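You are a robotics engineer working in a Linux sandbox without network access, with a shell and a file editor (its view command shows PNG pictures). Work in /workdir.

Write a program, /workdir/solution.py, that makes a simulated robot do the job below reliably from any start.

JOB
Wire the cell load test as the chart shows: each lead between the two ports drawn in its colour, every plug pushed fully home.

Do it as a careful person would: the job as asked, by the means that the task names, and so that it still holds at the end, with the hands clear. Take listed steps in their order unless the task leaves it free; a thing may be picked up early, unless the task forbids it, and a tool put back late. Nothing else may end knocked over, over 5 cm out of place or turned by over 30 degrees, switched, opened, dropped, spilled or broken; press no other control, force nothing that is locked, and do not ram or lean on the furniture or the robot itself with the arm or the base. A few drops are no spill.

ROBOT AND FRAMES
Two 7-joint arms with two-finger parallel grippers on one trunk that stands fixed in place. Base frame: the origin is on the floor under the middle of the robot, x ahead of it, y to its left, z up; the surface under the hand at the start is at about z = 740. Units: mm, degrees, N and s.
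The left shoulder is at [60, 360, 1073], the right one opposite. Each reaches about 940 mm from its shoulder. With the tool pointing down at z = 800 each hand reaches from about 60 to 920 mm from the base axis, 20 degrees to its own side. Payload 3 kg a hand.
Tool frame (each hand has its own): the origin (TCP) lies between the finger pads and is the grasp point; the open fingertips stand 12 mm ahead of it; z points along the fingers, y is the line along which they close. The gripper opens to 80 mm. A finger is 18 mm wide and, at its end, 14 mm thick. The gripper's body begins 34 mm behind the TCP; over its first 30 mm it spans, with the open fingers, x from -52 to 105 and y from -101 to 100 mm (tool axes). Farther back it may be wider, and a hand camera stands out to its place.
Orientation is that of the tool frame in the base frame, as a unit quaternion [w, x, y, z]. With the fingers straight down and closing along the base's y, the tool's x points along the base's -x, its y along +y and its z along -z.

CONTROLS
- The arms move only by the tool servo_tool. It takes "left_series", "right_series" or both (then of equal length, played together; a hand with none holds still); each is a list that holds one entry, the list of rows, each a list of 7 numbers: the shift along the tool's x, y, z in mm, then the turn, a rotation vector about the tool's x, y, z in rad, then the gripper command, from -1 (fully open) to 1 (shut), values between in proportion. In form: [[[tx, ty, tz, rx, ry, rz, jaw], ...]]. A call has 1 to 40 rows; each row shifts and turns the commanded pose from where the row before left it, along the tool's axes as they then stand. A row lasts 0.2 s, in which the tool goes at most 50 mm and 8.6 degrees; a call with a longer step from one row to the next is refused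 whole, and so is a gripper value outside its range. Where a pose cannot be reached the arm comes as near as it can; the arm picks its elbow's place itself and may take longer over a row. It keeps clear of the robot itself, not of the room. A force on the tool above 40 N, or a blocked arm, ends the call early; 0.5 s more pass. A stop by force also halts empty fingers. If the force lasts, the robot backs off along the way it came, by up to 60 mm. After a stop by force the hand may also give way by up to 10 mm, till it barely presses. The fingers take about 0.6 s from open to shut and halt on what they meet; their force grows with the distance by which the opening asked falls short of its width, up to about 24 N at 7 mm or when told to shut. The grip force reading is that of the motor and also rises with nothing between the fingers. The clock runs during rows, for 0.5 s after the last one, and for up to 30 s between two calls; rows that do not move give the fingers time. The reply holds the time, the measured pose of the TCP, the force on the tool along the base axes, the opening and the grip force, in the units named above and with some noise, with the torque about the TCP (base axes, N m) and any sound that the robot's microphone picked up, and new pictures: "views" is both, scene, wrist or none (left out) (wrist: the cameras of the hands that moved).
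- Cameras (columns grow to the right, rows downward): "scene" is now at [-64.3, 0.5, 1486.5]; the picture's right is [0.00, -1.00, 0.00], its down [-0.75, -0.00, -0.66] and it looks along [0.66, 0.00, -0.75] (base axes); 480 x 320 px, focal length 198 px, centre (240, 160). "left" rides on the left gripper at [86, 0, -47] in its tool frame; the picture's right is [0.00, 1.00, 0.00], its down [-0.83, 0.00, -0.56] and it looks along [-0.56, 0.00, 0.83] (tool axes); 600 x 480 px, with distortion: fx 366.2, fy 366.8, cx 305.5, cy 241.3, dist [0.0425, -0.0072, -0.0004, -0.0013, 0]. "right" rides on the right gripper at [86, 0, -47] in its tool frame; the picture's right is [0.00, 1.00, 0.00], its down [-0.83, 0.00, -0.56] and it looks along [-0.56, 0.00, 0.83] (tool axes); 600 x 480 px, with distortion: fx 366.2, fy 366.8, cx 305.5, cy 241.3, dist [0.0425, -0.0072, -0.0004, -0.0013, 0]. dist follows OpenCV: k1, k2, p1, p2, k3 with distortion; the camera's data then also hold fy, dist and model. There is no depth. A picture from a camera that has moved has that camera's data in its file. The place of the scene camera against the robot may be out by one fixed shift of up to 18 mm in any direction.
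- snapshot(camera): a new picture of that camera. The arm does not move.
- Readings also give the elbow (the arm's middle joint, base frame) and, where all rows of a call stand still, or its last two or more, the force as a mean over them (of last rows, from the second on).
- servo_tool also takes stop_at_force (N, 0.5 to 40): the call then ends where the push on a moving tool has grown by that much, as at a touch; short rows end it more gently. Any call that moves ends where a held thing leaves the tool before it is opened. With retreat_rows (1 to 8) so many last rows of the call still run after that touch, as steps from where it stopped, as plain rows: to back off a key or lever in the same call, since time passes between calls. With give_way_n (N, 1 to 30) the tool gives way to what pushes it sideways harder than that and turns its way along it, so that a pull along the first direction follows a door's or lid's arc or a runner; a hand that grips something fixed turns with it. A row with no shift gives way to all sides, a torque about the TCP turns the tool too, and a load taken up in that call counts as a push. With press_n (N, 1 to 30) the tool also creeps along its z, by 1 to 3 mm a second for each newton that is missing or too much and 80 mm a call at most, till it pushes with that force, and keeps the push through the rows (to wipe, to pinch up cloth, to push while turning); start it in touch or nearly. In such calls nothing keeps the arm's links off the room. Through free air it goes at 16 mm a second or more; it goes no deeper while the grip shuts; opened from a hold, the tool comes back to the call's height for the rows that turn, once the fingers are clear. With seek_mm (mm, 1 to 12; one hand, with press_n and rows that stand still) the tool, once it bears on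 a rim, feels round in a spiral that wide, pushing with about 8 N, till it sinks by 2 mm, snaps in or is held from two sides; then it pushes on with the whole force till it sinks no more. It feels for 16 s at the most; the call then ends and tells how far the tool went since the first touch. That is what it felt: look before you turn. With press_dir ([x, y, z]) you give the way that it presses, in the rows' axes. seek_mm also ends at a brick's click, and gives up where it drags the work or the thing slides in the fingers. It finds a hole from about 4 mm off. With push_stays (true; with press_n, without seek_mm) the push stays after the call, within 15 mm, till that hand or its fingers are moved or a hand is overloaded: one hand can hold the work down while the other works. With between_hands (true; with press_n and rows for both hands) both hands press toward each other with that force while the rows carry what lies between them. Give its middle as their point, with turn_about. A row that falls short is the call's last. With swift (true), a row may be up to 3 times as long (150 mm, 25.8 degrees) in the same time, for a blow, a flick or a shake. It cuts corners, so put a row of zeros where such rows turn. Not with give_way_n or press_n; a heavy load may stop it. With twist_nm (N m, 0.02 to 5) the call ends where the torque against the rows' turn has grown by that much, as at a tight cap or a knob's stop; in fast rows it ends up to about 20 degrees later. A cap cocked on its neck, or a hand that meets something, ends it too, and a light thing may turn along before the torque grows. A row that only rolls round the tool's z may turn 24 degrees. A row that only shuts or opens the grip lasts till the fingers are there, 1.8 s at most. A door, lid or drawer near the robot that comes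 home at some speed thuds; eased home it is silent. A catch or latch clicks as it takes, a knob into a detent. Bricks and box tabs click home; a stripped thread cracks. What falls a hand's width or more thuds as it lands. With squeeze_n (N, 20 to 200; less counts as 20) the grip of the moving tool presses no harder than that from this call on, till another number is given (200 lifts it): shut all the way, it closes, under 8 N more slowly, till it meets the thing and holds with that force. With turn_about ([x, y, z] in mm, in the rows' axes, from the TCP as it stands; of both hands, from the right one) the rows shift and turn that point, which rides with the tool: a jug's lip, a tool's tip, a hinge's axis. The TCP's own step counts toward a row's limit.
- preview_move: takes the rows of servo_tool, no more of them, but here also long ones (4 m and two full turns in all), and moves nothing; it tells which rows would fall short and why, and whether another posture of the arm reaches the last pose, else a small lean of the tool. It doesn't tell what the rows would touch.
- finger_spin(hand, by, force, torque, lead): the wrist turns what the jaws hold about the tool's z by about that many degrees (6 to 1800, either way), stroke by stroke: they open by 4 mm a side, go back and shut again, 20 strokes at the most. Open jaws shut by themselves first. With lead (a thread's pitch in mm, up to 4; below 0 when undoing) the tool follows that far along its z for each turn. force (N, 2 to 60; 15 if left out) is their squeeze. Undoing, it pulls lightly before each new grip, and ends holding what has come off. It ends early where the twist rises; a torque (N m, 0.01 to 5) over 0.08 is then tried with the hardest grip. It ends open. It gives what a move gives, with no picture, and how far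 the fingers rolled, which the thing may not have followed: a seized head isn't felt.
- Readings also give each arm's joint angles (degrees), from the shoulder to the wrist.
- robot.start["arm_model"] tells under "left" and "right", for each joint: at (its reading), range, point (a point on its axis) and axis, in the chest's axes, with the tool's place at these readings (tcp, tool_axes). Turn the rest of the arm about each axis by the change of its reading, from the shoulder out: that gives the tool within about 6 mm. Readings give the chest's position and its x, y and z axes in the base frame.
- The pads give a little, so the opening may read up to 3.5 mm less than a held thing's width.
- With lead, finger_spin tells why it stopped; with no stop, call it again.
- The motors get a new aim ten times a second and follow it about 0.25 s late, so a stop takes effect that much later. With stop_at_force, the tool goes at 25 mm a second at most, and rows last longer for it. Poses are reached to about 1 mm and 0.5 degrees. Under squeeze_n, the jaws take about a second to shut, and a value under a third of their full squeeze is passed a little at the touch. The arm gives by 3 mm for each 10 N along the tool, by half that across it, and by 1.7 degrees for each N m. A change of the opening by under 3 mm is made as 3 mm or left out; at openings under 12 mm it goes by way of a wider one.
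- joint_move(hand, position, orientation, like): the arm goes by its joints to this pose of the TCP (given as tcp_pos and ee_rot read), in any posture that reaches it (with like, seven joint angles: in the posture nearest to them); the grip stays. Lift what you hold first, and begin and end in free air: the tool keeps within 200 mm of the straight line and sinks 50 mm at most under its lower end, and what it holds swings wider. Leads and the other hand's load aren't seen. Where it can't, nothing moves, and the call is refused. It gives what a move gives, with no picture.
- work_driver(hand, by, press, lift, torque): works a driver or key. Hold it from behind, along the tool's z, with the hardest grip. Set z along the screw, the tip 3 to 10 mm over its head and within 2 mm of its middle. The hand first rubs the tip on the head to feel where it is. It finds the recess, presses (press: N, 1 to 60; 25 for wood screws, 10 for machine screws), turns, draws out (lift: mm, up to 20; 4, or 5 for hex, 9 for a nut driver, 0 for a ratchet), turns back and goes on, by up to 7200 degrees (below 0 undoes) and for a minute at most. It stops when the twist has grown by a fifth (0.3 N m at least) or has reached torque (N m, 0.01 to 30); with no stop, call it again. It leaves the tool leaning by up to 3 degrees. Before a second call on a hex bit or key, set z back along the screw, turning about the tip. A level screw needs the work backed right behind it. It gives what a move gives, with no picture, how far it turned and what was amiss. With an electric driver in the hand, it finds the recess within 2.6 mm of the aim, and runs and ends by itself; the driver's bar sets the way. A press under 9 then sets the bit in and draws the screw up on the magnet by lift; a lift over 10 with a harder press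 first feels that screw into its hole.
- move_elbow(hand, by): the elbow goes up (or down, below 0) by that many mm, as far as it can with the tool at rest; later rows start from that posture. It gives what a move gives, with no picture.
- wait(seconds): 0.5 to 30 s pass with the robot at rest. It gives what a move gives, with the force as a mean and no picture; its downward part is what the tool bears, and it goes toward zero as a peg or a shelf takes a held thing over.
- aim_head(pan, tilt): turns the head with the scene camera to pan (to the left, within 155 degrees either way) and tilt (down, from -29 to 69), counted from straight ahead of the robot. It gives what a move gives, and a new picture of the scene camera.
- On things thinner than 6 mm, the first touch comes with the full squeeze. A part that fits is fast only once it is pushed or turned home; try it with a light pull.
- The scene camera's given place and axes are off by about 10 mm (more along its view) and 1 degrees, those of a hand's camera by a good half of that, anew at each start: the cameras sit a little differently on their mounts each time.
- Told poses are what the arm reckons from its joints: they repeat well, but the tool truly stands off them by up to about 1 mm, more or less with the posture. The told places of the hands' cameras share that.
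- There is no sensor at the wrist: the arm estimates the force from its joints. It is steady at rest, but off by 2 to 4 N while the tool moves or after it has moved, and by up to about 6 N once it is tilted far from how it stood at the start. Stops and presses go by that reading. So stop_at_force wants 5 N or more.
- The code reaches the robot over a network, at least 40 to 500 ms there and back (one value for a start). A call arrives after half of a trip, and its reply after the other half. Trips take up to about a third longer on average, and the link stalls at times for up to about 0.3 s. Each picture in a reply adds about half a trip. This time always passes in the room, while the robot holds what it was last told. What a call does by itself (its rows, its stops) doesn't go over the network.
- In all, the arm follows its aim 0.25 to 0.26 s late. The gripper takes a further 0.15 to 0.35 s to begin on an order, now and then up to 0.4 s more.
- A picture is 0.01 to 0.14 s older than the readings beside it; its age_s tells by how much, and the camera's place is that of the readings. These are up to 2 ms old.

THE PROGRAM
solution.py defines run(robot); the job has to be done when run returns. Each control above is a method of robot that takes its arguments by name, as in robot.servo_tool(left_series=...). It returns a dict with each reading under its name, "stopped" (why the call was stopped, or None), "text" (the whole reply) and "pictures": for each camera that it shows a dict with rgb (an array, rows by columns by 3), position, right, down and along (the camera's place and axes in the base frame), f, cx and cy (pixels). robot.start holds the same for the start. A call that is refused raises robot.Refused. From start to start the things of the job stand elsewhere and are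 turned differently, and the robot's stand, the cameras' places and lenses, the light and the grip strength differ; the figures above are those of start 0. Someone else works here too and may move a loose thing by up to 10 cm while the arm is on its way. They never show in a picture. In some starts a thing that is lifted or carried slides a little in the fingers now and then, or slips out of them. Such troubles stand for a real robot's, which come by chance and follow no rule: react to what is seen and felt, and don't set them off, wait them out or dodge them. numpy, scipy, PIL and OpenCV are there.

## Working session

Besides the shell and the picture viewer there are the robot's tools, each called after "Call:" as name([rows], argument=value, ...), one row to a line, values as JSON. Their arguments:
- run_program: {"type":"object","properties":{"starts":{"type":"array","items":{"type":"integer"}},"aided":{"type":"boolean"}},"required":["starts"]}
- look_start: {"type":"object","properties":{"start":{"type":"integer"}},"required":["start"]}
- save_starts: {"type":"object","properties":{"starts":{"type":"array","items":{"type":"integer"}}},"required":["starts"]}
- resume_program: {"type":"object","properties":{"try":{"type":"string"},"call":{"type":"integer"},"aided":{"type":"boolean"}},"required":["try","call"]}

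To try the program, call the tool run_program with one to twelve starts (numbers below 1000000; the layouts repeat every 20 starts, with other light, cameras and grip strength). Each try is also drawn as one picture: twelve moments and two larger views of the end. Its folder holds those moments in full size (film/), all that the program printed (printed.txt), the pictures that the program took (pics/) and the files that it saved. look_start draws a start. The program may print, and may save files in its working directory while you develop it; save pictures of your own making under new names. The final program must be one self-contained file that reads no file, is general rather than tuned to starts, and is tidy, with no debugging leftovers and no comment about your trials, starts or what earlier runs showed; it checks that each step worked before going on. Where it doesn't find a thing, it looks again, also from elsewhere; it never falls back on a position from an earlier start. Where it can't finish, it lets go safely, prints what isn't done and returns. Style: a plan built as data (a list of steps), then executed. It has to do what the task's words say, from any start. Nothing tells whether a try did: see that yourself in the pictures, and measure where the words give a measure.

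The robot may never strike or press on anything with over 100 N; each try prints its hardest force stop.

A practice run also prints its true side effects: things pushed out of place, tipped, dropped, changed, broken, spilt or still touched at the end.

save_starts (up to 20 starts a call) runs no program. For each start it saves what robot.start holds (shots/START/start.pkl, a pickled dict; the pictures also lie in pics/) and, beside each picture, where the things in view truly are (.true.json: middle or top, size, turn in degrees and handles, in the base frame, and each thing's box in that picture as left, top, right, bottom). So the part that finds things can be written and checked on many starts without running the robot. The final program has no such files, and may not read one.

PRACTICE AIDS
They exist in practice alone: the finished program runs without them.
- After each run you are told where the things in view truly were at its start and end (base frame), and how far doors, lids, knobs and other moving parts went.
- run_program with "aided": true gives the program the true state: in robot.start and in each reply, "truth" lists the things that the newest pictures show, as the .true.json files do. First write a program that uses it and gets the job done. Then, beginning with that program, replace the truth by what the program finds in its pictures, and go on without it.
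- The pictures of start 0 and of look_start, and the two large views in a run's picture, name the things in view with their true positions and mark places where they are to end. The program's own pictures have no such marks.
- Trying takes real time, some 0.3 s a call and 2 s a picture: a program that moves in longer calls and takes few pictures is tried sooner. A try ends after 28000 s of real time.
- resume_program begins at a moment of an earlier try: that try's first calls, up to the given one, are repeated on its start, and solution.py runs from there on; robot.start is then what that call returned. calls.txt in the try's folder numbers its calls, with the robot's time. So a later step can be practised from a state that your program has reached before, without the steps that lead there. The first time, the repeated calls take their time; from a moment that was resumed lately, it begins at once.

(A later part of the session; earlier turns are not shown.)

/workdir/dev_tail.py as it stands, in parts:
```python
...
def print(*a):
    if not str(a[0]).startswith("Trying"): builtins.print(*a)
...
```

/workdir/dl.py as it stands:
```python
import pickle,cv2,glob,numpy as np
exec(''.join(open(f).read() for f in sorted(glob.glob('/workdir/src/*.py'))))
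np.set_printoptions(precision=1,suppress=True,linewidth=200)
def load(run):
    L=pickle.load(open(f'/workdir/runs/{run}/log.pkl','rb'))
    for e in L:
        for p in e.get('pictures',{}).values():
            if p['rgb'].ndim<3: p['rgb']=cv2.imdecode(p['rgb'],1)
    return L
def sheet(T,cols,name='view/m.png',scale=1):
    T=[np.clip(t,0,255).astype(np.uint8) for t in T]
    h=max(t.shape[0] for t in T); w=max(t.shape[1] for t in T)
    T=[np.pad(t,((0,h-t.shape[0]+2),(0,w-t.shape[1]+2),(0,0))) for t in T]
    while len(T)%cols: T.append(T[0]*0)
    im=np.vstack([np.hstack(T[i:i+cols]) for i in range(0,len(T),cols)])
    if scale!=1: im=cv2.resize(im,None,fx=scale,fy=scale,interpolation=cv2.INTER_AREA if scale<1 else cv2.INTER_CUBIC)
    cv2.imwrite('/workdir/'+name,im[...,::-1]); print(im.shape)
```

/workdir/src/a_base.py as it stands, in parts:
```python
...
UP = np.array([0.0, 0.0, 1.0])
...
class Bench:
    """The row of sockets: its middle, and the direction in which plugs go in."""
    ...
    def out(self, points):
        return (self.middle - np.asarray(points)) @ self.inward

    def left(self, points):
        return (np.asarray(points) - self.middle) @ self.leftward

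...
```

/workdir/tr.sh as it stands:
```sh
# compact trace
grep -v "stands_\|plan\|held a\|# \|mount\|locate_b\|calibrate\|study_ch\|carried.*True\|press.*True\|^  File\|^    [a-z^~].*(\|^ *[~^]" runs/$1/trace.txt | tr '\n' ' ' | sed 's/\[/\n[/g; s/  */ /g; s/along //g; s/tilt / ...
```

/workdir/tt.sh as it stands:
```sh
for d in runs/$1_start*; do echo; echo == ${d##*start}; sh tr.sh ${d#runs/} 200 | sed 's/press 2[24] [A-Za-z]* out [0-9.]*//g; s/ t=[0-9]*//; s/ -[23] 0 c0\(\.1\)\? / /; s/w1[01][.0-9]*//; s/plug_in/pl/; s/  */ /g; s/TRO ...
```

Call:
run_program(starts=[80,81,82,83,84,85,86,87,88,89])

```text
start 80: the program ran to its end; ended at 715 s after 256 calls; force stops 0; side effects: none; picture: runs/030_start80/film.png
truly, at the start (base frame, mm): yellow test lead middle [491.0, -36.0, 743.0]; yellow test plug middle [598.0, 27.0, 746.0], turned -72.0 degrees; yellow test plug middle [614.0, -23.0, 746.0], turned -72.0 degrees; blue test lead middle [412.0, -198.0, 743.0]; blue test plug middle [530.0, -154.0, 746.0], turned -84.0 degrees; blue test plug middle [532.0, -207.0, 746.0], turned -76.0 degrees; red test lead middle [526.0, 98.0, 743.0]; red test plug middle [644.0, 133.0, 746.0], turned -86.0 degrees; red test plug middle [648.0, 81.0, 746.0], turned -86.0 degrees; green test lead middle [479.0, 206.0, 743.0]; green test plug middle [585.0, 268.0, 746.0], turned -72.0 degrees; green test plug middle [602.0, 219.0, 746.0], turned -72.0 degrees; black test lead middle [488.0, -168.0, 743.0]; black test plug middle [596.0, -108.0, 746.0], turned -73.0 degrees; black test plug middle [611.0, -158.0, 746.0], turned -73.0 degrees; dipole lid middle [642.0, -355.0, 746.0], turned -82.0 degrees
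truly, at the end (base frame, mm): yellow test lead middle [604.0, 203.0, 754.0]; yellow test plug middle [718.0, 130.0, 766.0], turned -90.0 degrees; blue test lead middle [613.0, 144.0, 752.0]; blue test plug middle [718.0, 90.0, 766.0], turned -90.0 degrees; red test lead middle [601.0, -9.0, 752.0]; red test plug middle [718.0, 50.0, 766.0], turned -90.0 degrees; red test plug middle [718.0, -66.0, 766.0], turned -90.0 degrees; green test lead middle [600.0, -143.0, 752.0]; green test plug middle [718.0, -106.0, 766.0], turned -90.0 degrees; green test plug middle [718.0, -182.0, 766.0], turned -90.0 degrees; black test lead middle [615.0, -106.0, 753.0]; black test plug middle [718.0, 10.0, 766.0], turned -90.0 degrees; black test plug middle [718.0, -222.0, 766.0], turned -90.0 degrees; green director element middle [537.0, -417.0, 753.0], turned -94.0 degrees; black dipole element middle [537.0, -479.0, 757.0], turned -88.0 degrees; orange director element middle [537.0, -356.0, 753.0], turned -87.0 degrees
All ten plugs are home as the chart shows.

start 81: the program ran to its end; ended at 770 s after 245 calls; force stops 0; side effects: none; picture: runs/030_start81/film.png
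truly, at the start (base frame, mm): yellow test lead middle [578.0, -130.0, 743.0]; yellow test plug middle [687.0, -71.0, 746.0], turned -74.0 degrees; yellow test plug middle [701.0, -120.0, 746.0], turned -74.0 degrees; blue test lead middle [424.0, -228.0, 739.0]; blue test plug middle [544.0, -201.0, 746.0], turned -89.0 degrees; blue test plug middle [545.0, -253.0, 746.0], turned -89.0 degrees; red test lead middle [583.0, 41.0, 744.0]; red test plug middle [705.0, 23.0, 746.0], turned -113.0 degrees; red test plug middle [685.0, -26.0, 746.0], turned -104.0 degrees; green test lead middle [574.0, 59.0, 744.0]; green test plug middle [674.0, 130.0, 746.0], turned -69.0 degrees; green test plug middle [695.0, 83.0, 746.0], turned -67.0 degrees; black test lead middle [614.0, -270.0, 743.0]; black test plug middle [729.0, -239.0, 746.0], turned -87.0 degrees; black test plug middle [731.0, -290.0, 746.0], turned -87.0 degrees; orange director element middle [587.0, -456.0, 753.0], turned -87.0 degrees
truly, at the end (base frame, mm): yellow test lead middle [652.0, 99.0, 753.0]; yellow test plug middle [768.0, 146.0, 766.0], turned -90.0 degrees; yellow test plug middle [768.0, 30.0, 766.0], turned -90.0 degrees; blue test lead middle [651.0, 51.0, 753.0]; blue test plug middle [768.0, 106.0, 766.0], turned -90.0 degrees; blue test plug middle [768.0, -10.0, 766.0], turned -91.0 degrees; red test lead middle [651.0, -106.0, 752.0]; red test plug middle [768.0, -50.0, 766.0], turned -90.0 degrees; red test plug middle [769.0, -166.0, 766.0], turned -90.0 degrees; green test lead middle [650.0, -246.0, 752.0]; green test plug middle [769.0, -206.0, 766.0], turned -90.0 degrees; green test plug middle [769.0, -282.0, 766.0], turned -90.0 degrees; black test lead middle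 [666.0, -205.0, 751.0]; black test plug middle [769.0, -90.0, 766.0], turned -90.0 degrees; black test plug middle [768.0, -322.0, 766.0], turned -90.0 degrees; orange director element middle [587.0, -456.0, 753.0], turned -87.0 degrees
All ten plugs are home as the chart shows.

start 82: the program ran to its end; ended at 762 s after 260 calls; force stops 0; side effects: none; picture: runs/030_start82/film.png
truly, at the start (base frame, mm): yellow test lead middle [516.0, -21.0, 743.0]; yellow test plug middle [637.0, 1.0, 746.0], turned -92.0 degrees; yellow test plug middle [636.0, -50.0, 746.0], turned -91.0 degrees; blue test lead middle [438.0, -76.0, 741.0]; blue test plug middle [561.0, -60.0, 746.0], turned -88.0 degrees; blue test plug middle [555.0, -111.0, 746.0], turned -96.0 degrees; red test lead middle [562.0, 63.0, 743.0]; red test plug middle [681.0, 94.0, 746.0], turned -87.0 degrees; red test plug middle [683.0, 42.0, 746.0], turned -87.0 degrees; green test lead middle [567.0, 305.0, 743.0]; green test plug middle [683.0, 264.0, 746.0], turned -122.0 degrees; green test plug middle [656.0, 220.0, 746.0], turned -122.0 degrees; black test lead middle [582.0, -92.0, 742.0]; black test plug middle [706.0, -64.0, 746.0], turned -111.0 degrees; black test plug middle [687.0, -113.0, 746.0], turned -111.0 degrees; orange director element middle [587.0, -356.0, 753.0], turned -87.0 degrees
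truly, at the end (base frame, mm): yellow test lead middle [651.0, 191.0, 752.0]; yellow test plug middle [768.0, 130.0, 766.0], turned -90.0 degrees; blue test lead middle [651.0, 151.0, 753.0]; blue test plug middle [768.0, 90.0, 766.0], turned -90.0 degrees; red test lead middle [651.0, -9.0, 753.0]; red test plug middle [768.0, 50.0, 766.0], turned -90.0 degrees; red test plug middle [768.0, -66.0, 766.0], turned -90.0 degrees; green test lead middle [649.0, -147.0, 753.0]; green test plug middle [768.0, -106.0, 766.0], turned -90.0 degrees; green test plug middle [768.0, -182.0, 766.0], turned -90.0 degrees; black test lead middle [669.0, -116.0, 752.0]; black test plug middle [768.0, 10.0, 766.0], turned -90.0 degrees; black test plug middle [769.0, -222.0, 766.0], turned -90.0 degrees; aerial boom middle [485.0, -566.0, 747.0], turned -90.0 degrees; green director element middle [587.0, -417.0, 753.0], turned -94.0 degrees; black dipole element middle [587.0, -478.0, 757.0], turned -88.0 degrees
All ten plugs are home as the chart shows.

start 83: the program ran to its end; ended at 829 s after 283 calls; force stops 0; side effects: none; picture: runs/030_start83/film.png
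truly, at the start (base frame, mm): yellow test lead middle [520.0, -44.0, 743.0]; yellow test plug middle [637.0, -3.0, 746.0], turned -83.0 degrees; yellow test plug middle [642.0, -54.0, 746.0], turned -83.0 degrees; blue test lead middle [436.0, -187.0, 743.0]; blue test plug middle [558.0, -167.0, 746.0], turned -93.0 degrees; blue test plug middle [555.0, -219.0, 746.0], turned -93.0 degrees; red test lead middle [466.0, 62.0, 744.0]; red test plug middle [583.0, 98.0, 746.0], turned -82.0 degrees; red test plug middle [589.0, 46.0, 746.0], turned -86.0 degrees; green test lead middle [496.0, 121.0, 743.0]; green test plug middle [595.0, 194.0, 746.0], turned -65.0 degrees; green test plug middle [617.0, 146.0, 746.0], turned -69.0 degrees; black test lead middle [548.0, -98.0, 743.0]; black test plug middle [670.0, -104.0, 746.0], turned -101.0 degrees; black test plug middle [658.0, -154.0, 746.0], turned -106.0 degrees; orange director element middle [537.0, -406.0, 753.0], turned -87.0 degrees
truly, at the end (base frame, mm): yellow test lead middle [612.0, 137.0, 754.0]; yellow test plug middle [718.0, 80.0, 766.0], turned -90.0 degrees; blue test lead middle [613.0, 94.0, 751.0]; blue test plug middle [718.0, 40.0, 766.0], turned -90.0 degrees; blue test plug middle [718.0, 156.0, 766.0], turned -90.0 degrees; red test lead middle [601.0, -61.0, 752.0]; red test plug middle [718.0, 0.0, 766.0], turned -90.0 degrees; red test plug middle [718.0, -116.0, 766.0], turned -90.0 degrees; green test lead middle [600.0, -183.0, 754.0]; green test plug middle [718.0, -156.0, 766.0], turned -90.0 degrees; green test plug middle [718.0, -232.0, 766.0], turned -90.0 degrees; black test lead middle [622.0, -156.0, 756.0]; black test plug middle [718.0, -40.0, 766.0],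 turned -89.0 degrees; black test plug middle [718.0, -272.0, 766.0], turned 90.0 degrees; orange director element middle [537.0, -406.0, 753.0], turned -87.0 degrees; green director element middle [537.0, -467.0, 753.0], turned -94.0 degrees
All ten plugs are home as the chart shows.

start 84: the program ran to its end; ended at 766 s after 281 calls; force stops 0; side effects: none; picture: runs/030_start84/film.png
truly, at the start (base frame, mm): yellow test lead middle [491.0, -64.0, 743.0]; yellow test plug middle [614.0, -67.0, 746.0], turned -103.0 degrees; yellow test plug middle [602.0, -118.0, 746.0], turned -103.0 degrees; blue test lead middle [426.0, -354.0, 743.0]; blue test plug middle [509.0, -263.0, 746.0], turned -54.0 degrees; blue test plug middle [539.0, -305.0, 746.0], turned -54.0 degrees; red test lead middle [414.0, -24.0, 744.0]; red test plug middle [526.0, 34.0, 746.0], turned -74.0 degrees; red test plug middle [535.0, -19.0, 746.0], turned -73.0 degrees; green test lead middle [443.0, 106.0, 743.0]; green test plug middle [564.0, 131.0, 746.0], turned -91.0 degrees; green test plug middle [563.0, 79.0, 746.0], turned -91.0 degrees; black test lead middle [501.0, -265.0, 743.0]; black test plug middle [618.0, -226.0, 746.0], turned -84.0 degrees; black test plug middle [624.0, -277.0, 746.0], turned -84.0 degrees; orange director element middle [487.0, -456.0, 753.0], turned -87.0 degrees
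truly, at the end (base frame, mm): yellow test lead middle [555.0, 104.0, 754.0]; yellow test plug middle [668.0, 146.0, 766.0], turned -90.0 degrees; yellow test plug middle [668.0, 30.0, 766.0], turned -90.0 degrees; blue test lead middle [563.0, 45.0, 752.0]; blue test plug middle [668.0, -10.0, 766.0], turned -90.0 degrees; blue test plug middle [668.0, 106.0, 766.0], turned -89.0 degrees; red test lead middle [551.0, -108.0, 751.0]; red test plug middle [669.0, -50.0, 766.0], turned -90.0 degrees; red test plug middle [669.0, -166.0, 766.0], turned -90.0 degrees; green test lead middle [550.0, -243.0, 752.0]; green test plug middle [669.0, -206.0, 766.0], turned -90.0 degrees; green test plug middle [669.0, -282.0, 766.0], turned -90.0 degrees; black test lead middle [566.0, -205.0, 753.0]; black test plug middle [669.0, -90.0, 766.0], turned -90.0 degrees; black test plug middle [669.0, -322.0, 766.0], turned -90.0 degrees; orange director element middle [487.0, -456.0, 753.0], turned -87.0 degrees
All ten plugs are home as the chart shows.

start 85: the program ran to its end; ended at 944 s after 303 calls; force stops 0; side effects: none; picture: runs/030_start85/film.png
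truly, at the start (base frame, mm): yellow test lead middle [425.0, -103.0, 743.0]; yellow test plug middle [525.0, -30.0, 746.0], turned -67.0 degrees; yellow test plug middle [546.0, -78.0, 746.0], turned -66.0 degrees; blue test lead middle [450.0, -259.0, 743.0]; blue test plug middle [572.0, -246.0, 746.0], turned -96.0 degrees; blue test plug middle [567.0, -298.0, 746.0], turned -96.0 degrees; red test lead middle [496.0, -45.0, 743.0]; red test plug middle [615.0, -7.0, 746.0], turned -83.0 degrees; red test plug middle [617.0, -60.0, 746.0], turned -84.0 degrees; green test lead middle [468.0, 147.0, 743.0]; green test plug middle [586.0, 180.0, 746.0], turned -87.0 degrees; green test plug middle [589.0, 128.0, 746.0], turned -87.0 degrees; black test lead middle [488.0, -210.0, 743.0]; black test plug middle [581.0, -130.0, 746.0], turned -61.0 degrees; black test plug middle [606.0, -176.0, 746.0], turned -61.0 degrees; orange director element middle [487.0, -406.0, 753.0], turned -87.0 degrees
truly, at the end (base frame, mm): yellow test lead middle [553.0, 149.0, 752.0]; yellow test plug middle [668.0, 196.0, 766.0], turned -90.0 degrees; yellow test plug middle [668.0, 80.0, 766.0], turned -90.0 degrees; blue test lead middle [589.0, 96.0, 758.0]; blue test plug middle [668.0, 40.0, 766.0], turned -90.0 degrees; blue test plug middle [668.0, 156.0, 766.0], turned 90.0 degrees; red test lead middle [551.0, -59.0, 752.0]; red test plug middle [668.0, 0.0, 766.0], turned -90.0 degrees; red test plug middle [669.0, -116.0, 766.0], turned -90.0 degrees; green test lead middle [549.0, -196.0, 753.0]; green test plug middle [668.0, -156.0, 766.0], turned -90.0 degrees; green test plug middle [669.0, -232.0, 766.0], turned -90.0 degrees; black test lead middle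 [566.0, -156.0, 755.0]; black test plug middle [668.0, -40.0, 766.0], turned -89.0 degrees; black test plug middle [669.0, -272.0, 766.0], turned -90.0 degrees; orange director element middle [487.0, -406.0, 753.0], turned -87.0 degrees
All ten plugs are home as the chart shows.

start 86: the program ran to its end; ended at 1348 s after 462 calls; force stops 0; side effects: none; picture: runs/030_start86/film.png
truly, at the start (base frame, mm): yellow test lead middle [460.0, -128.0, 743.0]; yellow test plug middle [582.0, -137.0, 746.0], turned -105.0 degrees; yellow test plug middle [569.0, -188.0, 746.0], turned -105.0 degrees; blue test lead middle [465.0, -406.0, 743.0]; blue test plug middle [577.0, -353.0, 746.0], turned -77.0 degrees; blue test plug middle [588.0, -404.0, 746.0], turned -77.0 degrees; red test lead middle [496.0, -94.0, 743.0]; red test plug middle [600.0, -30.0, 746.0], turned -72.0 degrees; red test plug middle [619.0, -79.0, 746.0], turned -71.0 degrees; green test lead middle [477.0, 34.0, 743.0]; green test plug middle [593.0, 76.0, 746.0], turned -82.0 degrees; green test plug middle [600.0, 24.0, 746.0], turned -82.0 degrees; black test lead middle [418.0, -202.0, 743.0]; black test plug middle [537.0, -236.0, 746.0], turned -118.0 degrees; black test plug middle [512.0, -281.0, 746.0], turned -118.0 degrees; orange director element middle [487.0, -506.0, 753.0], turned -87.0 degrees
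truly, at the end (base frame, mm): yellow test lead middle [561.0, 3.0, 754.0]; yellow test plug middle [668.0, 96.0, 766.0], turned -89.0 degrees; yellow test plug middle [668.0, -20.0, 766.0], turned -90.0 degrees; blue test lead middle [564.0, 23.0, 760.0]; blue test plug middle [668.0, 56.0, 766.0], turned 45.0 degrees; blue test plug middle [668.0, -60.0, 766.0], turned -90.0 degrees; red test lead middle [602.0, -192.0, 762.0]; red test plug middle [668.0, -216.0, 766.0], turned 79.0 degrees; red test plug middle [668.0, -100.0, 766.0], turned 89.0 degrees; green test lead middle [553.0, -274.0, 752.0]; green test plug middle [668.0, -256.0, 766.0], turned -90.0 degrees; green test plug middle [668.0, -332.0, 766.0], turned -91.0 degrees; black test lead middle [567.0, -254.0, 751.0]; black test plug middle [668.0, -140.0, 766.0], turned -90.0 degrees; black test plug middle [668.0, -372.0, 766.0], turned -90.0 degrees; orange director element middle [487.0, -506.0, 753.0], turned -87.0 degrees
All ten plugs are home as the chart shows.

start 87: the program ran to its end; ended at 663 s after 236 calls; force stops 0; side effects: none; picture: runs/030_start87/film.png
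truly, at the start (base frame, mm): yellow test lead middle [491.0, -58.0, 743.0]; yellow test plug middle [614.0, -47.0, 746.0], turned -97.0 degrees; yellow test plug middle [608.0, -98.0, 746.0], turned -97.0 degrees; blue test lead middle [454.0, -313.0, 743.0]; blue test plug middle [574.0, -283.0, 746.0], turned -88.0 degrees; blue test plug middle [575.0, -335.0, 746.0], turned -88.0 degrees; red test lead middle [481.0, 27.0, 743.0]; red test plug middle [595.0, 74.0, 746.0], turned -80.0 degrees; red test plug middle [604.0, 22.0, 746.0], turned -80.0 degrees; green test lead middle [458.0, 199.0, 743.0]; green test plug middle [580.0, 218.0, 746.0], turned -93.0 degrees; green test plug middle [577.0, 166.0, 746.0], turned -93.0 degrees; black test lead middle [396.0, -113.0, 743.0]; black test plug middle [518.0, -97.0, 746.0], turned -95.0 degrees; black test plug middle [514.0, -149.0, 746.0], turned -95.0 degrees; orange director element middle [487.0, -406.0, 753.0], turned -87.0 degrees
truly, at the end (base frame, mm): yellow test lead middle [552.0, 140.0, 750.0]; yellow test plug middle [668.0, 196.0, 766.0], turned -90.0 degrees; yellow test plug middle [668.0, 80.0, 766.0], turned -90.0 degrees; blue test lead middle [563.0, 92.0, 752.0]; blue test plug middle [668.0, 40.0, 766.0], turned -90.0 degrees; blue test plug middle [668.0, 156.0, 766.0], turned -90.0 degrees; red test lead middle [551.0, -59.0, 753.0]; red test plug middle [669.0, 0.0, 766.0], turned -90.0 degrees; red test plug middle [669.0, -116.0, 766.0], turned -90.0 degrees; green test lead middle [550.0, -194.0, 750.0]; green test plug middle [669.0, -156.0, 766.0], turned -90.0 degrees; green test plug middle [669.0, -232.0, 766.0], turned -90.0 degrees; black test lead middle [565.0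, -155.0, 753.0]; black test plug middle [668.0, -40.0, 766.0], turned -90.0 degrees; black test plug middle [669.0, -272.0, 766.0], turned -90.0 degrees; orange director element middle [487.0, -406.0, 753.0], turned -87.0 degrees
All ten plugs are home as the chart shows.

start 88: the program ran to its end; ended at 870 s after 279 calls; force stops 0; side effects: none; picture: runs/030_start88/film.png
truly, at the start (base frame, mm): yellow test lead middle [604.0, -16.0, 745.0]; yellow test plug middle [716.0, 34.0, 746.0], turned -78.0 degrees; yellow test plug middle [726.0, -17.0, 746.0], turned -78.0 degrees; blue test lead middle [551.0, -290.0, 743.0]; blue test plug middle [648.0, -213.0, 746.0], turned -64.0 degrees; blue test plug middle [670.0, -260.0, 746.0], turned -64.0 degrees; red test lead middle [519.0, 90.0, 743.0]; red test plug middle [630.0, 145.0, 746.0], turned -76.0 degrees; red test plug middle [641.0, 94.0, 746.0], turned -76.0 degrees; green test lead middle [538.0, 195.0, 743.0]; green test plug middle [654.0, 237.0, 746.0], turned -82.0 degrees; green test plug middle [661.0, 185.0, 746.0], turned -82.0 degrees; black test lead middle [454.0, 30.0, 742.0]; black test plug middle [576.0, 46.0, 746.0], turned -93.0 degrees; black test plug middle [572.0, -5.0, 746.0], turned -98.0 degrees; orange director element middle [587.0, -356.0, 753.0], turned -87.0 degrees
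truly, at the end (base frame, mm): yellow test lead middle [671.0, 184.0, 753.0]; yellow test plug middle [768.0, 130.0, 766.0], turned -90.0 degrees; blue test lead middle [651.0, 144.0, 752.0]; blue test plug middle [768.0, 90.0, 766.0], turned -90.0 degrees; red test lead middle [652.0, -12.0, 751.0]; red test plug middle [768.0, 50.0, 766.0], turned -90.0 degrees; red test plug middle [769.0, -66.0, 766.0], turned -90.0 degrees; green test lead middle [651.0, -147.0, 750.0]; green test plug middle [769.0, -106.0, 766.0], turned -90.0 degrees; green test plug middle [769.0, -182.0, 766.0], turned -90.0 degrees; black test lead middle [666.0, -104.0, 754.0]; black test plug middle [768.0, 10.0, 766.0], turned -90.0 degrees; black test plug middle [769.0, -222.0, 766.0], turned -90.0 degrees; aerial boom middle [485.0, -566.0, 747.0], turned -90.0 degrees; green director element middle [587.0, -417.0, 753.0], turned -94.0 degrees; black dipole element middle [587.0, -478.0, 757.0], turned -88.0 degrees
All ten plugs are home as the chart shows.

start 89: the program ran to its end; ended at 752 s after 244 calls; force stops 0; side effects: none; picture: runs/030_start89/film.png
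truly, at the start (base frame, mm): yellow test lead middle [511.0, 55.0, 743.0]; yellow test plug middle [632.0, 70.0, 746.0], turned -92.0 degrees; yellow test plug middle [631.0, 18.0, 746.0], turned -93.0 degrees; blue test lead middle [402.0, -146.0, 743.0]; blue test plug middle [525.0, -133.0, 746.0], turned -96.0 degrees; blue test plug middle [519.0, -184.0, 746.0], turned -96.0 degrees; red test lead middle [430.0, 206.0, 744.0]; red test plug middle [553.0, 196.0, 746.0], turned -104.0 degrees; red test plug middle [538.0, 147.0, 746.0], turned -109.0 degrees; green test lead middle [447.0, 265.0, 743.0]; green test plug middle [566.0, 297.0, 746.0], turned -86.0 degrees; green test plug middle [569.0, 245.0, 746.0], turned -93.0 degrees; black test lead middle [435.0, -15.0, 743.0]; black test plug middle [558.0, -5.0, 746.0], turned -94.0 degrees; black test plug middle [550.0, -50.0, 746.0], turned -96.0 degrees; orange director element middle [487.0, -306.0, 753.0], turned -87.0 degrees
truly, at the end (base frame, mm): yellow test lead middle [551.0, 245.0, 754.0]; yellow test plug middle [668.0, 180.0, 766.0], turned -90.0 degrees; blue test lead middle [563.0, 196.0, 752.0]; blue test plug middle [668.0, 140.0, 766.0], turned -90.0 degrees; red test lead middle [551.0, 41.0, 753.0]; red test plug middle [668.0, 100.0, 766.0], turned -90.0 degrees; red test plug middle [668.0, -16.0, 766.0], turned -90.0 degrees; green test lead middle [550.0, -94.0, 752.0]; green test plug middle [669.0, -56.0, 766.0], turned -90.0 degrees; green test plug middle [669.0, -132.0, 766.0], turned -90.0 degrees; black test lead middle [566.0, -55.0, 752.0]; black test plug middle [668.0, 60.0, 766.0], turned -90.0 degrees; black test plug middle [669.0, -172.0, 766.0],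 turned -90.0 degrees; black dipole element middle [487.0, -428.0, 757.0], turned -88.0 degrees; purple director element middle [487.0, -489.0, 753.0], turned -92.0 degrees; green director element middle [487.0, -367.0, 753.0], turned -94.0 degrees
All ten plugs are home as the chart shows.
```

```bash
cd /workdir && sh tt.sh 030 | grep -A1 "== 8[56]" | cut -c1-2600; for s in 80 81 82 83 84 85 86 87 88 89; do grep stands_out runs/030_start$s/trace.txt | awk '{printf "%s ",$3}'; echo; done; python3 vt.py 030_start86 4 28 2
```

```text
== 85
 [47] pl red(67,-22,6) 6 r  [64] pl red(67,31,7) 4 r  [81] pl black(101,-97,28) 5 r  [98] pl black(68,-148,26) 9 r  [115] pl green(95,166,4) 8 r  [132] pl green(101,123,76) 7 l -3 12 c0  [149] draw yellow(158,4,24)  [162] draw yellow(137,-44,24)  [175] pl yellow(224,-11,34) 0 l  [192] pl yellow(189,-54,-61) 2 r -3 0 c0.2  [209] shift blue(72,-246,-60) 3 r 11 0 roll7 c0.9  [223] pl blue(90,-301,-84) 3 r back6  [241] tow blue(16,78,0)  [256] pl blue(280,-206,-120) 3 l  [273] pl blue(229,117,177) 1 l real 588  
== 86
 [47] pl black(147,-94,-28) 5 r  [64] pl black(165,-145,-67) 9 r  [81] pl green(84,161,8) 8 r  [98] pl green(97,127,76) 7 r 2 12 c0 press 30 False out 14.7 !! the green plug did not snap into AMPS -  [124] pl green(112,-109,3) 7 r  [141] pl yellow(116,-47,-16) 0 !! in way  [152] pl yellow(116,-42,-14) 0 !! in way  [163] pl yellow(102,3,-15) 0 r  [180] pl yellow(114,-38,-13) 2 !! in way  [191] pl yellow(111,-32,-54) 2 !! in way  [202] draw yellow(110,-33,-54) !! in way  [213] draw yellow(110,-32,-54) !! in way  [224] draw yellow(110,-32,-53)  [237] pl yellow(144,8,-65) 2 r  [254] pl red(93,75,-42) 6 r  [271] draw red(81,99,19) !! in way  [282] draw red(83,100,27) !! in way  [293] tow red(16,-78,0)  [308] pl red(241,222,36) 4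 l  [325] shift red(265,-82,-153) 6 l  [339] pl red(249,-164,-108) 6 r  [356] pl blue(108,-217,12) 3 !! in way  [367] pl blue(108,-217,13) 3 !! in way  [378] pl blue(97,-268,13) 3 r  [395] pl blue(108,-208,-57) 1 !! in way  [406] draw blue(107,-208,-57) !! in way  [417] draw blue(108,-208,-57)  [432] pl blue(192,3,-69) 1 r real 763  
-0.0 -0.2 0.2 -0.4 -0.4 -0.2 0.0 0.2 0.0 0.2 
-0.0 -0.2 0.2 -0.2 0.0 0.2 0.0 0.2 0.2 -0.0 
-0.2 -0.2 -0.4 -0.2 -0.0 -0.4 -0.4 -0.2 -0.2 -0.0 
0.2 0.2 -0.0 -0.4 -0.2 -0.2 0.0 0.2 -0.2 0.2 
0.2 -0.0 0.2 -0.2 0.2 -0.2 -0.0 -0.0 -0.2 -0.4 
0.2 -0.2 0.2 -0.2 -0.2 -0.0 0.6 -0.4 -0.4 -0.6 
-0.0 -0.4 -0.0 -0.2 -0.2 -0.4 0.0 -0.2 -0.0 -0.4 
0.2 0.2 0.2 -0.2 -0.2 -0.0 -0.4 -0.2 -0.2 -0.4 
-0.0 -0.0 -0.2 0.2 0.2 -0.2 0.2 0.2 -0.0 -0.0 
0.2 -0.2 -0.2 -0.0 -0.0 -0.2 -0.0 -0.0 0.2 -0.2 
29
(1056, 1516, 3)
```

View /workdir/view/m.png

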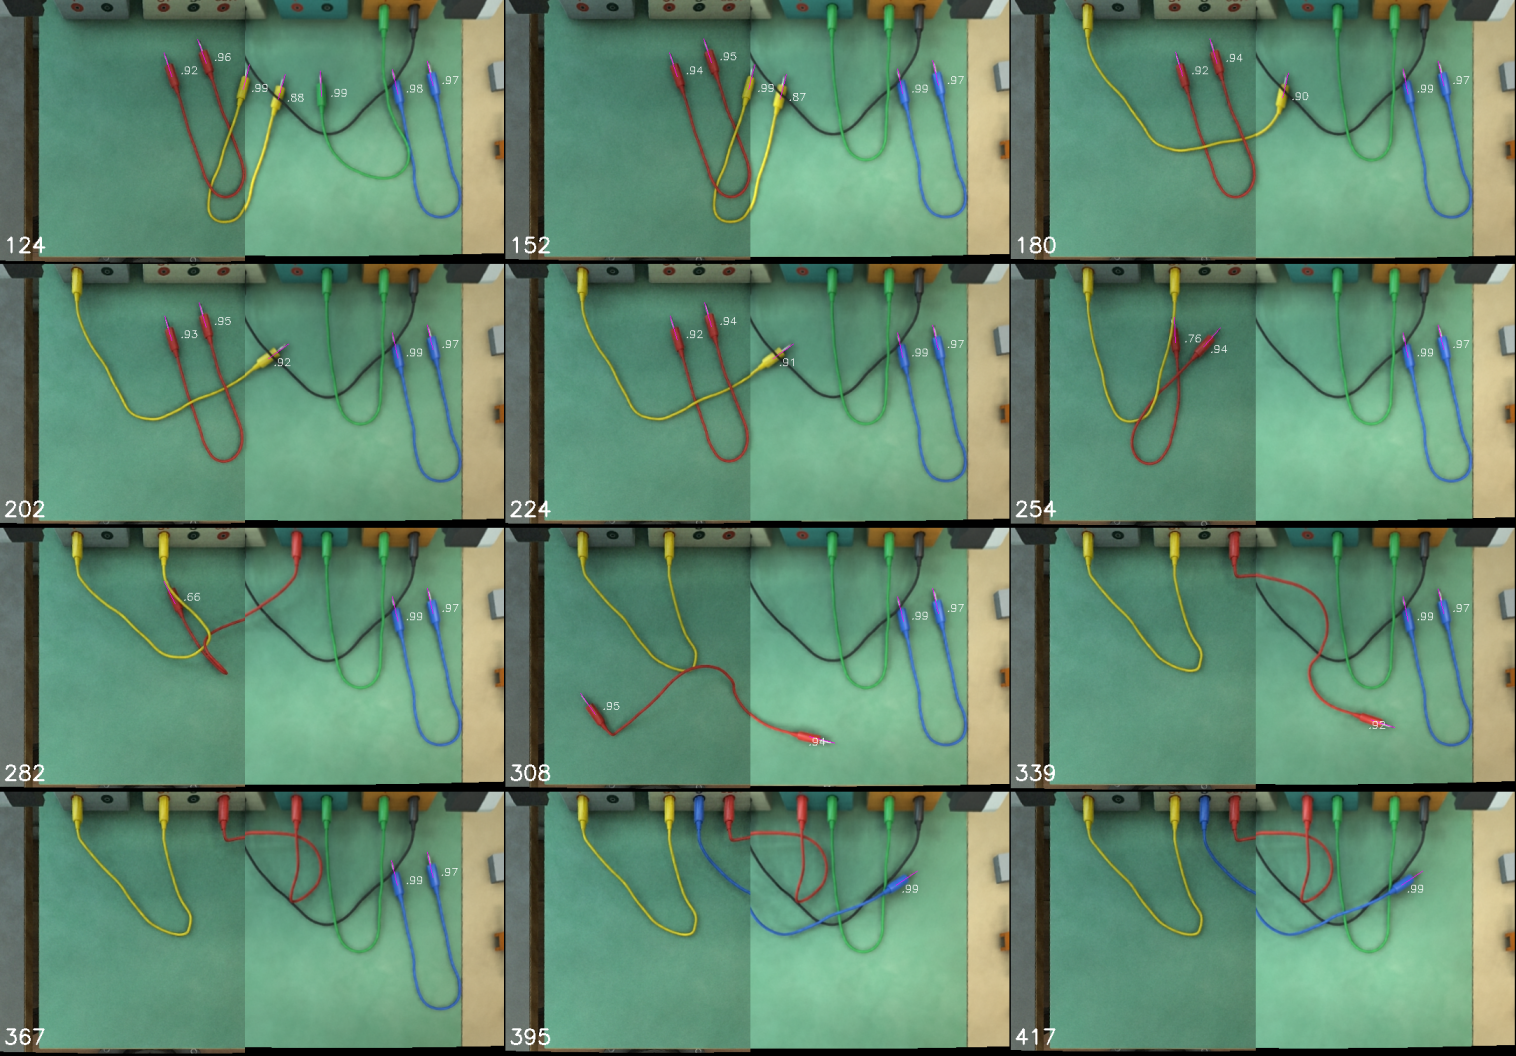

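```bash
cd /workdir && cat > t45.py <<'E'
from dl import *
import sys
for run in sorted(sum((glob.glob('runs/'+a+'*') for a in sys.argv[1:]),[])):
    L=pickle.load(open(run+'/log.pkl','rb')); T=[e for e in L if e['tag']=='table']
    if not T: continue
    tb=T[0]; L=[e for e in L if e['tag']!='table']
    for i,e in enumerate(L):
        if e['tag']=='reach_down' and L[i-1]['tag']=='reach_down' and (e['stopped'] or L[i+1]['tag']=='let_go'):
            h=min(('left','right'),key=lambda h:e[h+'_tcp_pos'][2]); b=Bench(*tb['rows'][h]); p=np.array(e[h+'_tcp_pos']); q=np.array(L[i-1][h+'_tcp_pos'])
            print(run[5:8],run[-2:],e['n'],h[0],'cord' if e[h+'_grip_width']<15.5 else 'plug',np.array([b.out(p),b.left(p),p[2]-740]).round(1),'miss',(p-q+30*UP).round(1),'F',e[h+'_contact_force'],(e['stopped'] or '')[15:45],'rowz',round(b.middle[2]-766,1))
E
python3 t45.py 030 028 027 025
```

```text
025 65 475 l cord [114.3  43.1  15.5] miss [ 1.1 -1.5  2.8] F [1.8, 0.0, 1.2] 7 (left hand): the force on th rowz -1.2
025 66 120 r plug [122.7 -44.3  18.1] miss [1.7 0.7 3.3] F [1.4, 1.6, 2.4]  rowz -0.2
025 66 131 r plug [122.3 -39.6  18.3] miss [0.7 1.7 2.3] F [1.2, 2.3, 3.5]  rowz -0.2
025 66 159 r plug [118.5 -37.3  24.2] miss [ 0.2 -0.7  8.2] F [-0.6, 1.0, 0.5] 7 (right hand): the force on t rowz -0.2
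025 66 170 r plug [112.3 -30.   18.3] miss [ 1.5 -0.8  3. ] F [1.3, 1.7, 2.5]  rowz -0.2
025 69 169 l plug [131.1 139.9  24.3] miss [0.9 0.1 8. ] F [-0.8, -1.5, 2.4] 7 (left hand): the force on th rowz -1.0
025 69 180 l plug [125.7 131.2  22.4] miss [ 0.9 -0.5  6.5] F [-0.2, -0.6, 1.8] 8 (left hand): the force on th rowz -1.0
027 65 23 l plug [  96.7 -193.8   19.8] miss [-0.2  0.2  3.9] F [1.6, -1.7, -0.1] 8 (left hand): the force on th rowz -1.2
027 65 34 l plug [  92.3 -194.1   17.6] miss [-0.4  0.5  1.8] F [1.1, -0.2, 0.5] 8 (left hand): the force on th rowz -1.2
028 74 69 r plug [  68.1 -215.2   15.8] miss [-1.5  0.4 -0.1] F [-2.1, -0.3, 2.5] 8 (right hand): the force on t rowz -0.3
028 78 169 r plug [ 92.1 105.8  17.4] miss [1.5 0.7 1.9] F [2.8, 0.1, 3.4]  rowz 0.5
028 78 180 r plug [ 91.8 114.7  17.8] miss [0.4 0.7 1.3] F [2.2, 0.5, 2.4] 8 (right hand): the force on t rowz 0.5
030 84 201 r cord [134.8  41.6  15.5] miss [-0.4 -0.6  3.2] F [-1.0, -1.6, 3.6] 7 (right hand): the force on t rowz -0.2
030 86 146 r plug [122.3 -44.8  18.1] miss [1.3 0.8 2.7] F [1.6, 0.9, 3.6]  rowz 0.3
030 86 157 r plug [118.8 -40.2  19. ] miss [1.6 1.6 2.9] F [1.0, 3.2, 3.8]  rowz 0.3
030 86 185 r plug [118.6 -38.5  24.7] miss [ 0.2 -0.9  8.6] F [0.4, 2.0, 0.8] 7 (right hand): the force on t rowz 0.3
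030 86 196 r plug [109.5 -30.5  25.5] miss [1.9 0.3 9.7] F [0.6, 2.2, 2.6] 7 (right hand): the force on t rowz 0.3
030 86 207 r cord [129.6  -6.1  12.9] miss [0.1 0.3 0.2] F [-0.6, 0.4, 2.1] 7 (right hand): the force on t rowz 0.3
030 86 218 r cord [137.7   6.4  13. ] miss [ 0.4  0.  -0.1] F [0.3, 2.1, 2.1] 8 (right hand): the force on t rowz 0.3
030 86 276 r cord [150.8  60.6  18.6] miss [0.7 1.  6.2] F [0.8, 1.6, 2.0] 7 (right hand): the force on t rowz 0.3
030 86 287 r cord [164.6  49.   16.4] miss [ 0.3 -0.1  3.6] F [0.7, 2.0, 2.5] 7 (right hand): the force on t rowz 0.3
030 86 361 r plug [ 106.5 -217.1   18.2] miss [0.3 0.2 2.6] F [-0.9, 1.7, 5.7]  rowz 0.3
030 86 372 r plug [ 106.5 -216.8   18.7] miss [1.  0.2 3.3] F [0.5, 4.4, 4.3] 7 (right hand): the force on t rowz 0.3
030 86 400 r plug [ 106.2 -208.8   17.4] miss [ 1.6 -0.6  1.5] F [1.0, 3.3, 5.2]  rowz 0.3
030 86 411 r cord [170.7 -76.2  13.1] miss [ 1.2 -0.2  0.2] F [1.1, 1.8, 1.6] 8 (right hand): the force on t rowz 0.3
```

```bash
cd /workdir && ls && cat mk.sh && wc -l src/*.py && grep -n "reach_down" src/*.py
```

```text
P0.pkl
a.txt
b.txt
cal0.pkl
camx.py
cross.pkl
dev_tail.py
dl.py
e30.py
e31.py
e32.py
e33.py
ed.py
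exp_tail.py
final.py
inhand.pkl
lib0.py
lib1.py
mk.sh
mont.py
pics
res.py
res_tail.py
runs
seated.pkl
shots
solution.py
src
src_v2
src_v3
src_v4
src_v5
src_v6
start0
t1.py
t10.py
t11.py
t12.py
t13.py
t14.py
t2.py
t20.py
t21.py
t22.py
t23.py
t24.py
t25.py
t26.py
t27.py
t28.py
t29.py
t3.py
t30.py
t31.py
t32.py
t33.py
t34.py
t35.py
t36.py
t37.py
t38.py
t39.py
t4.py
t40.py
t41.py
t42.py
t43.py
t44.py
t45.py
t5.py
t6.py
t7.py
t8.py
t9.py
tr.sh
tt.sh
view
vp.py
vt.py
x1.py
x2.py
x3.py
x4.py
cd /workdir; cat src/*.py > final.py; cat final.py dev_tail.py "$@" > solution.py; python3 -c "import solution" && rm -rf __pycache__
  190 src/a_base.py
  112 src/b_bench.py
  191 src/c_see.py
  337 src/d_table.py
  210 src/d_z_plan.py
  106 src/e_rig.py
  435 src/f_job.py
 1581 total
src/f_job.py:129:    def reach_down(self, hand, position, axes):
src/f_job.py:181:        self.reach_down(hand, grasp.jaws.centre, grasp.axes)
src/f_job.py:202:        self.reach_down(hand, jaws.centre, grasp.axes)
src/f_job.py:296:        self.reach_down(hand, hold.centre, axes)
```

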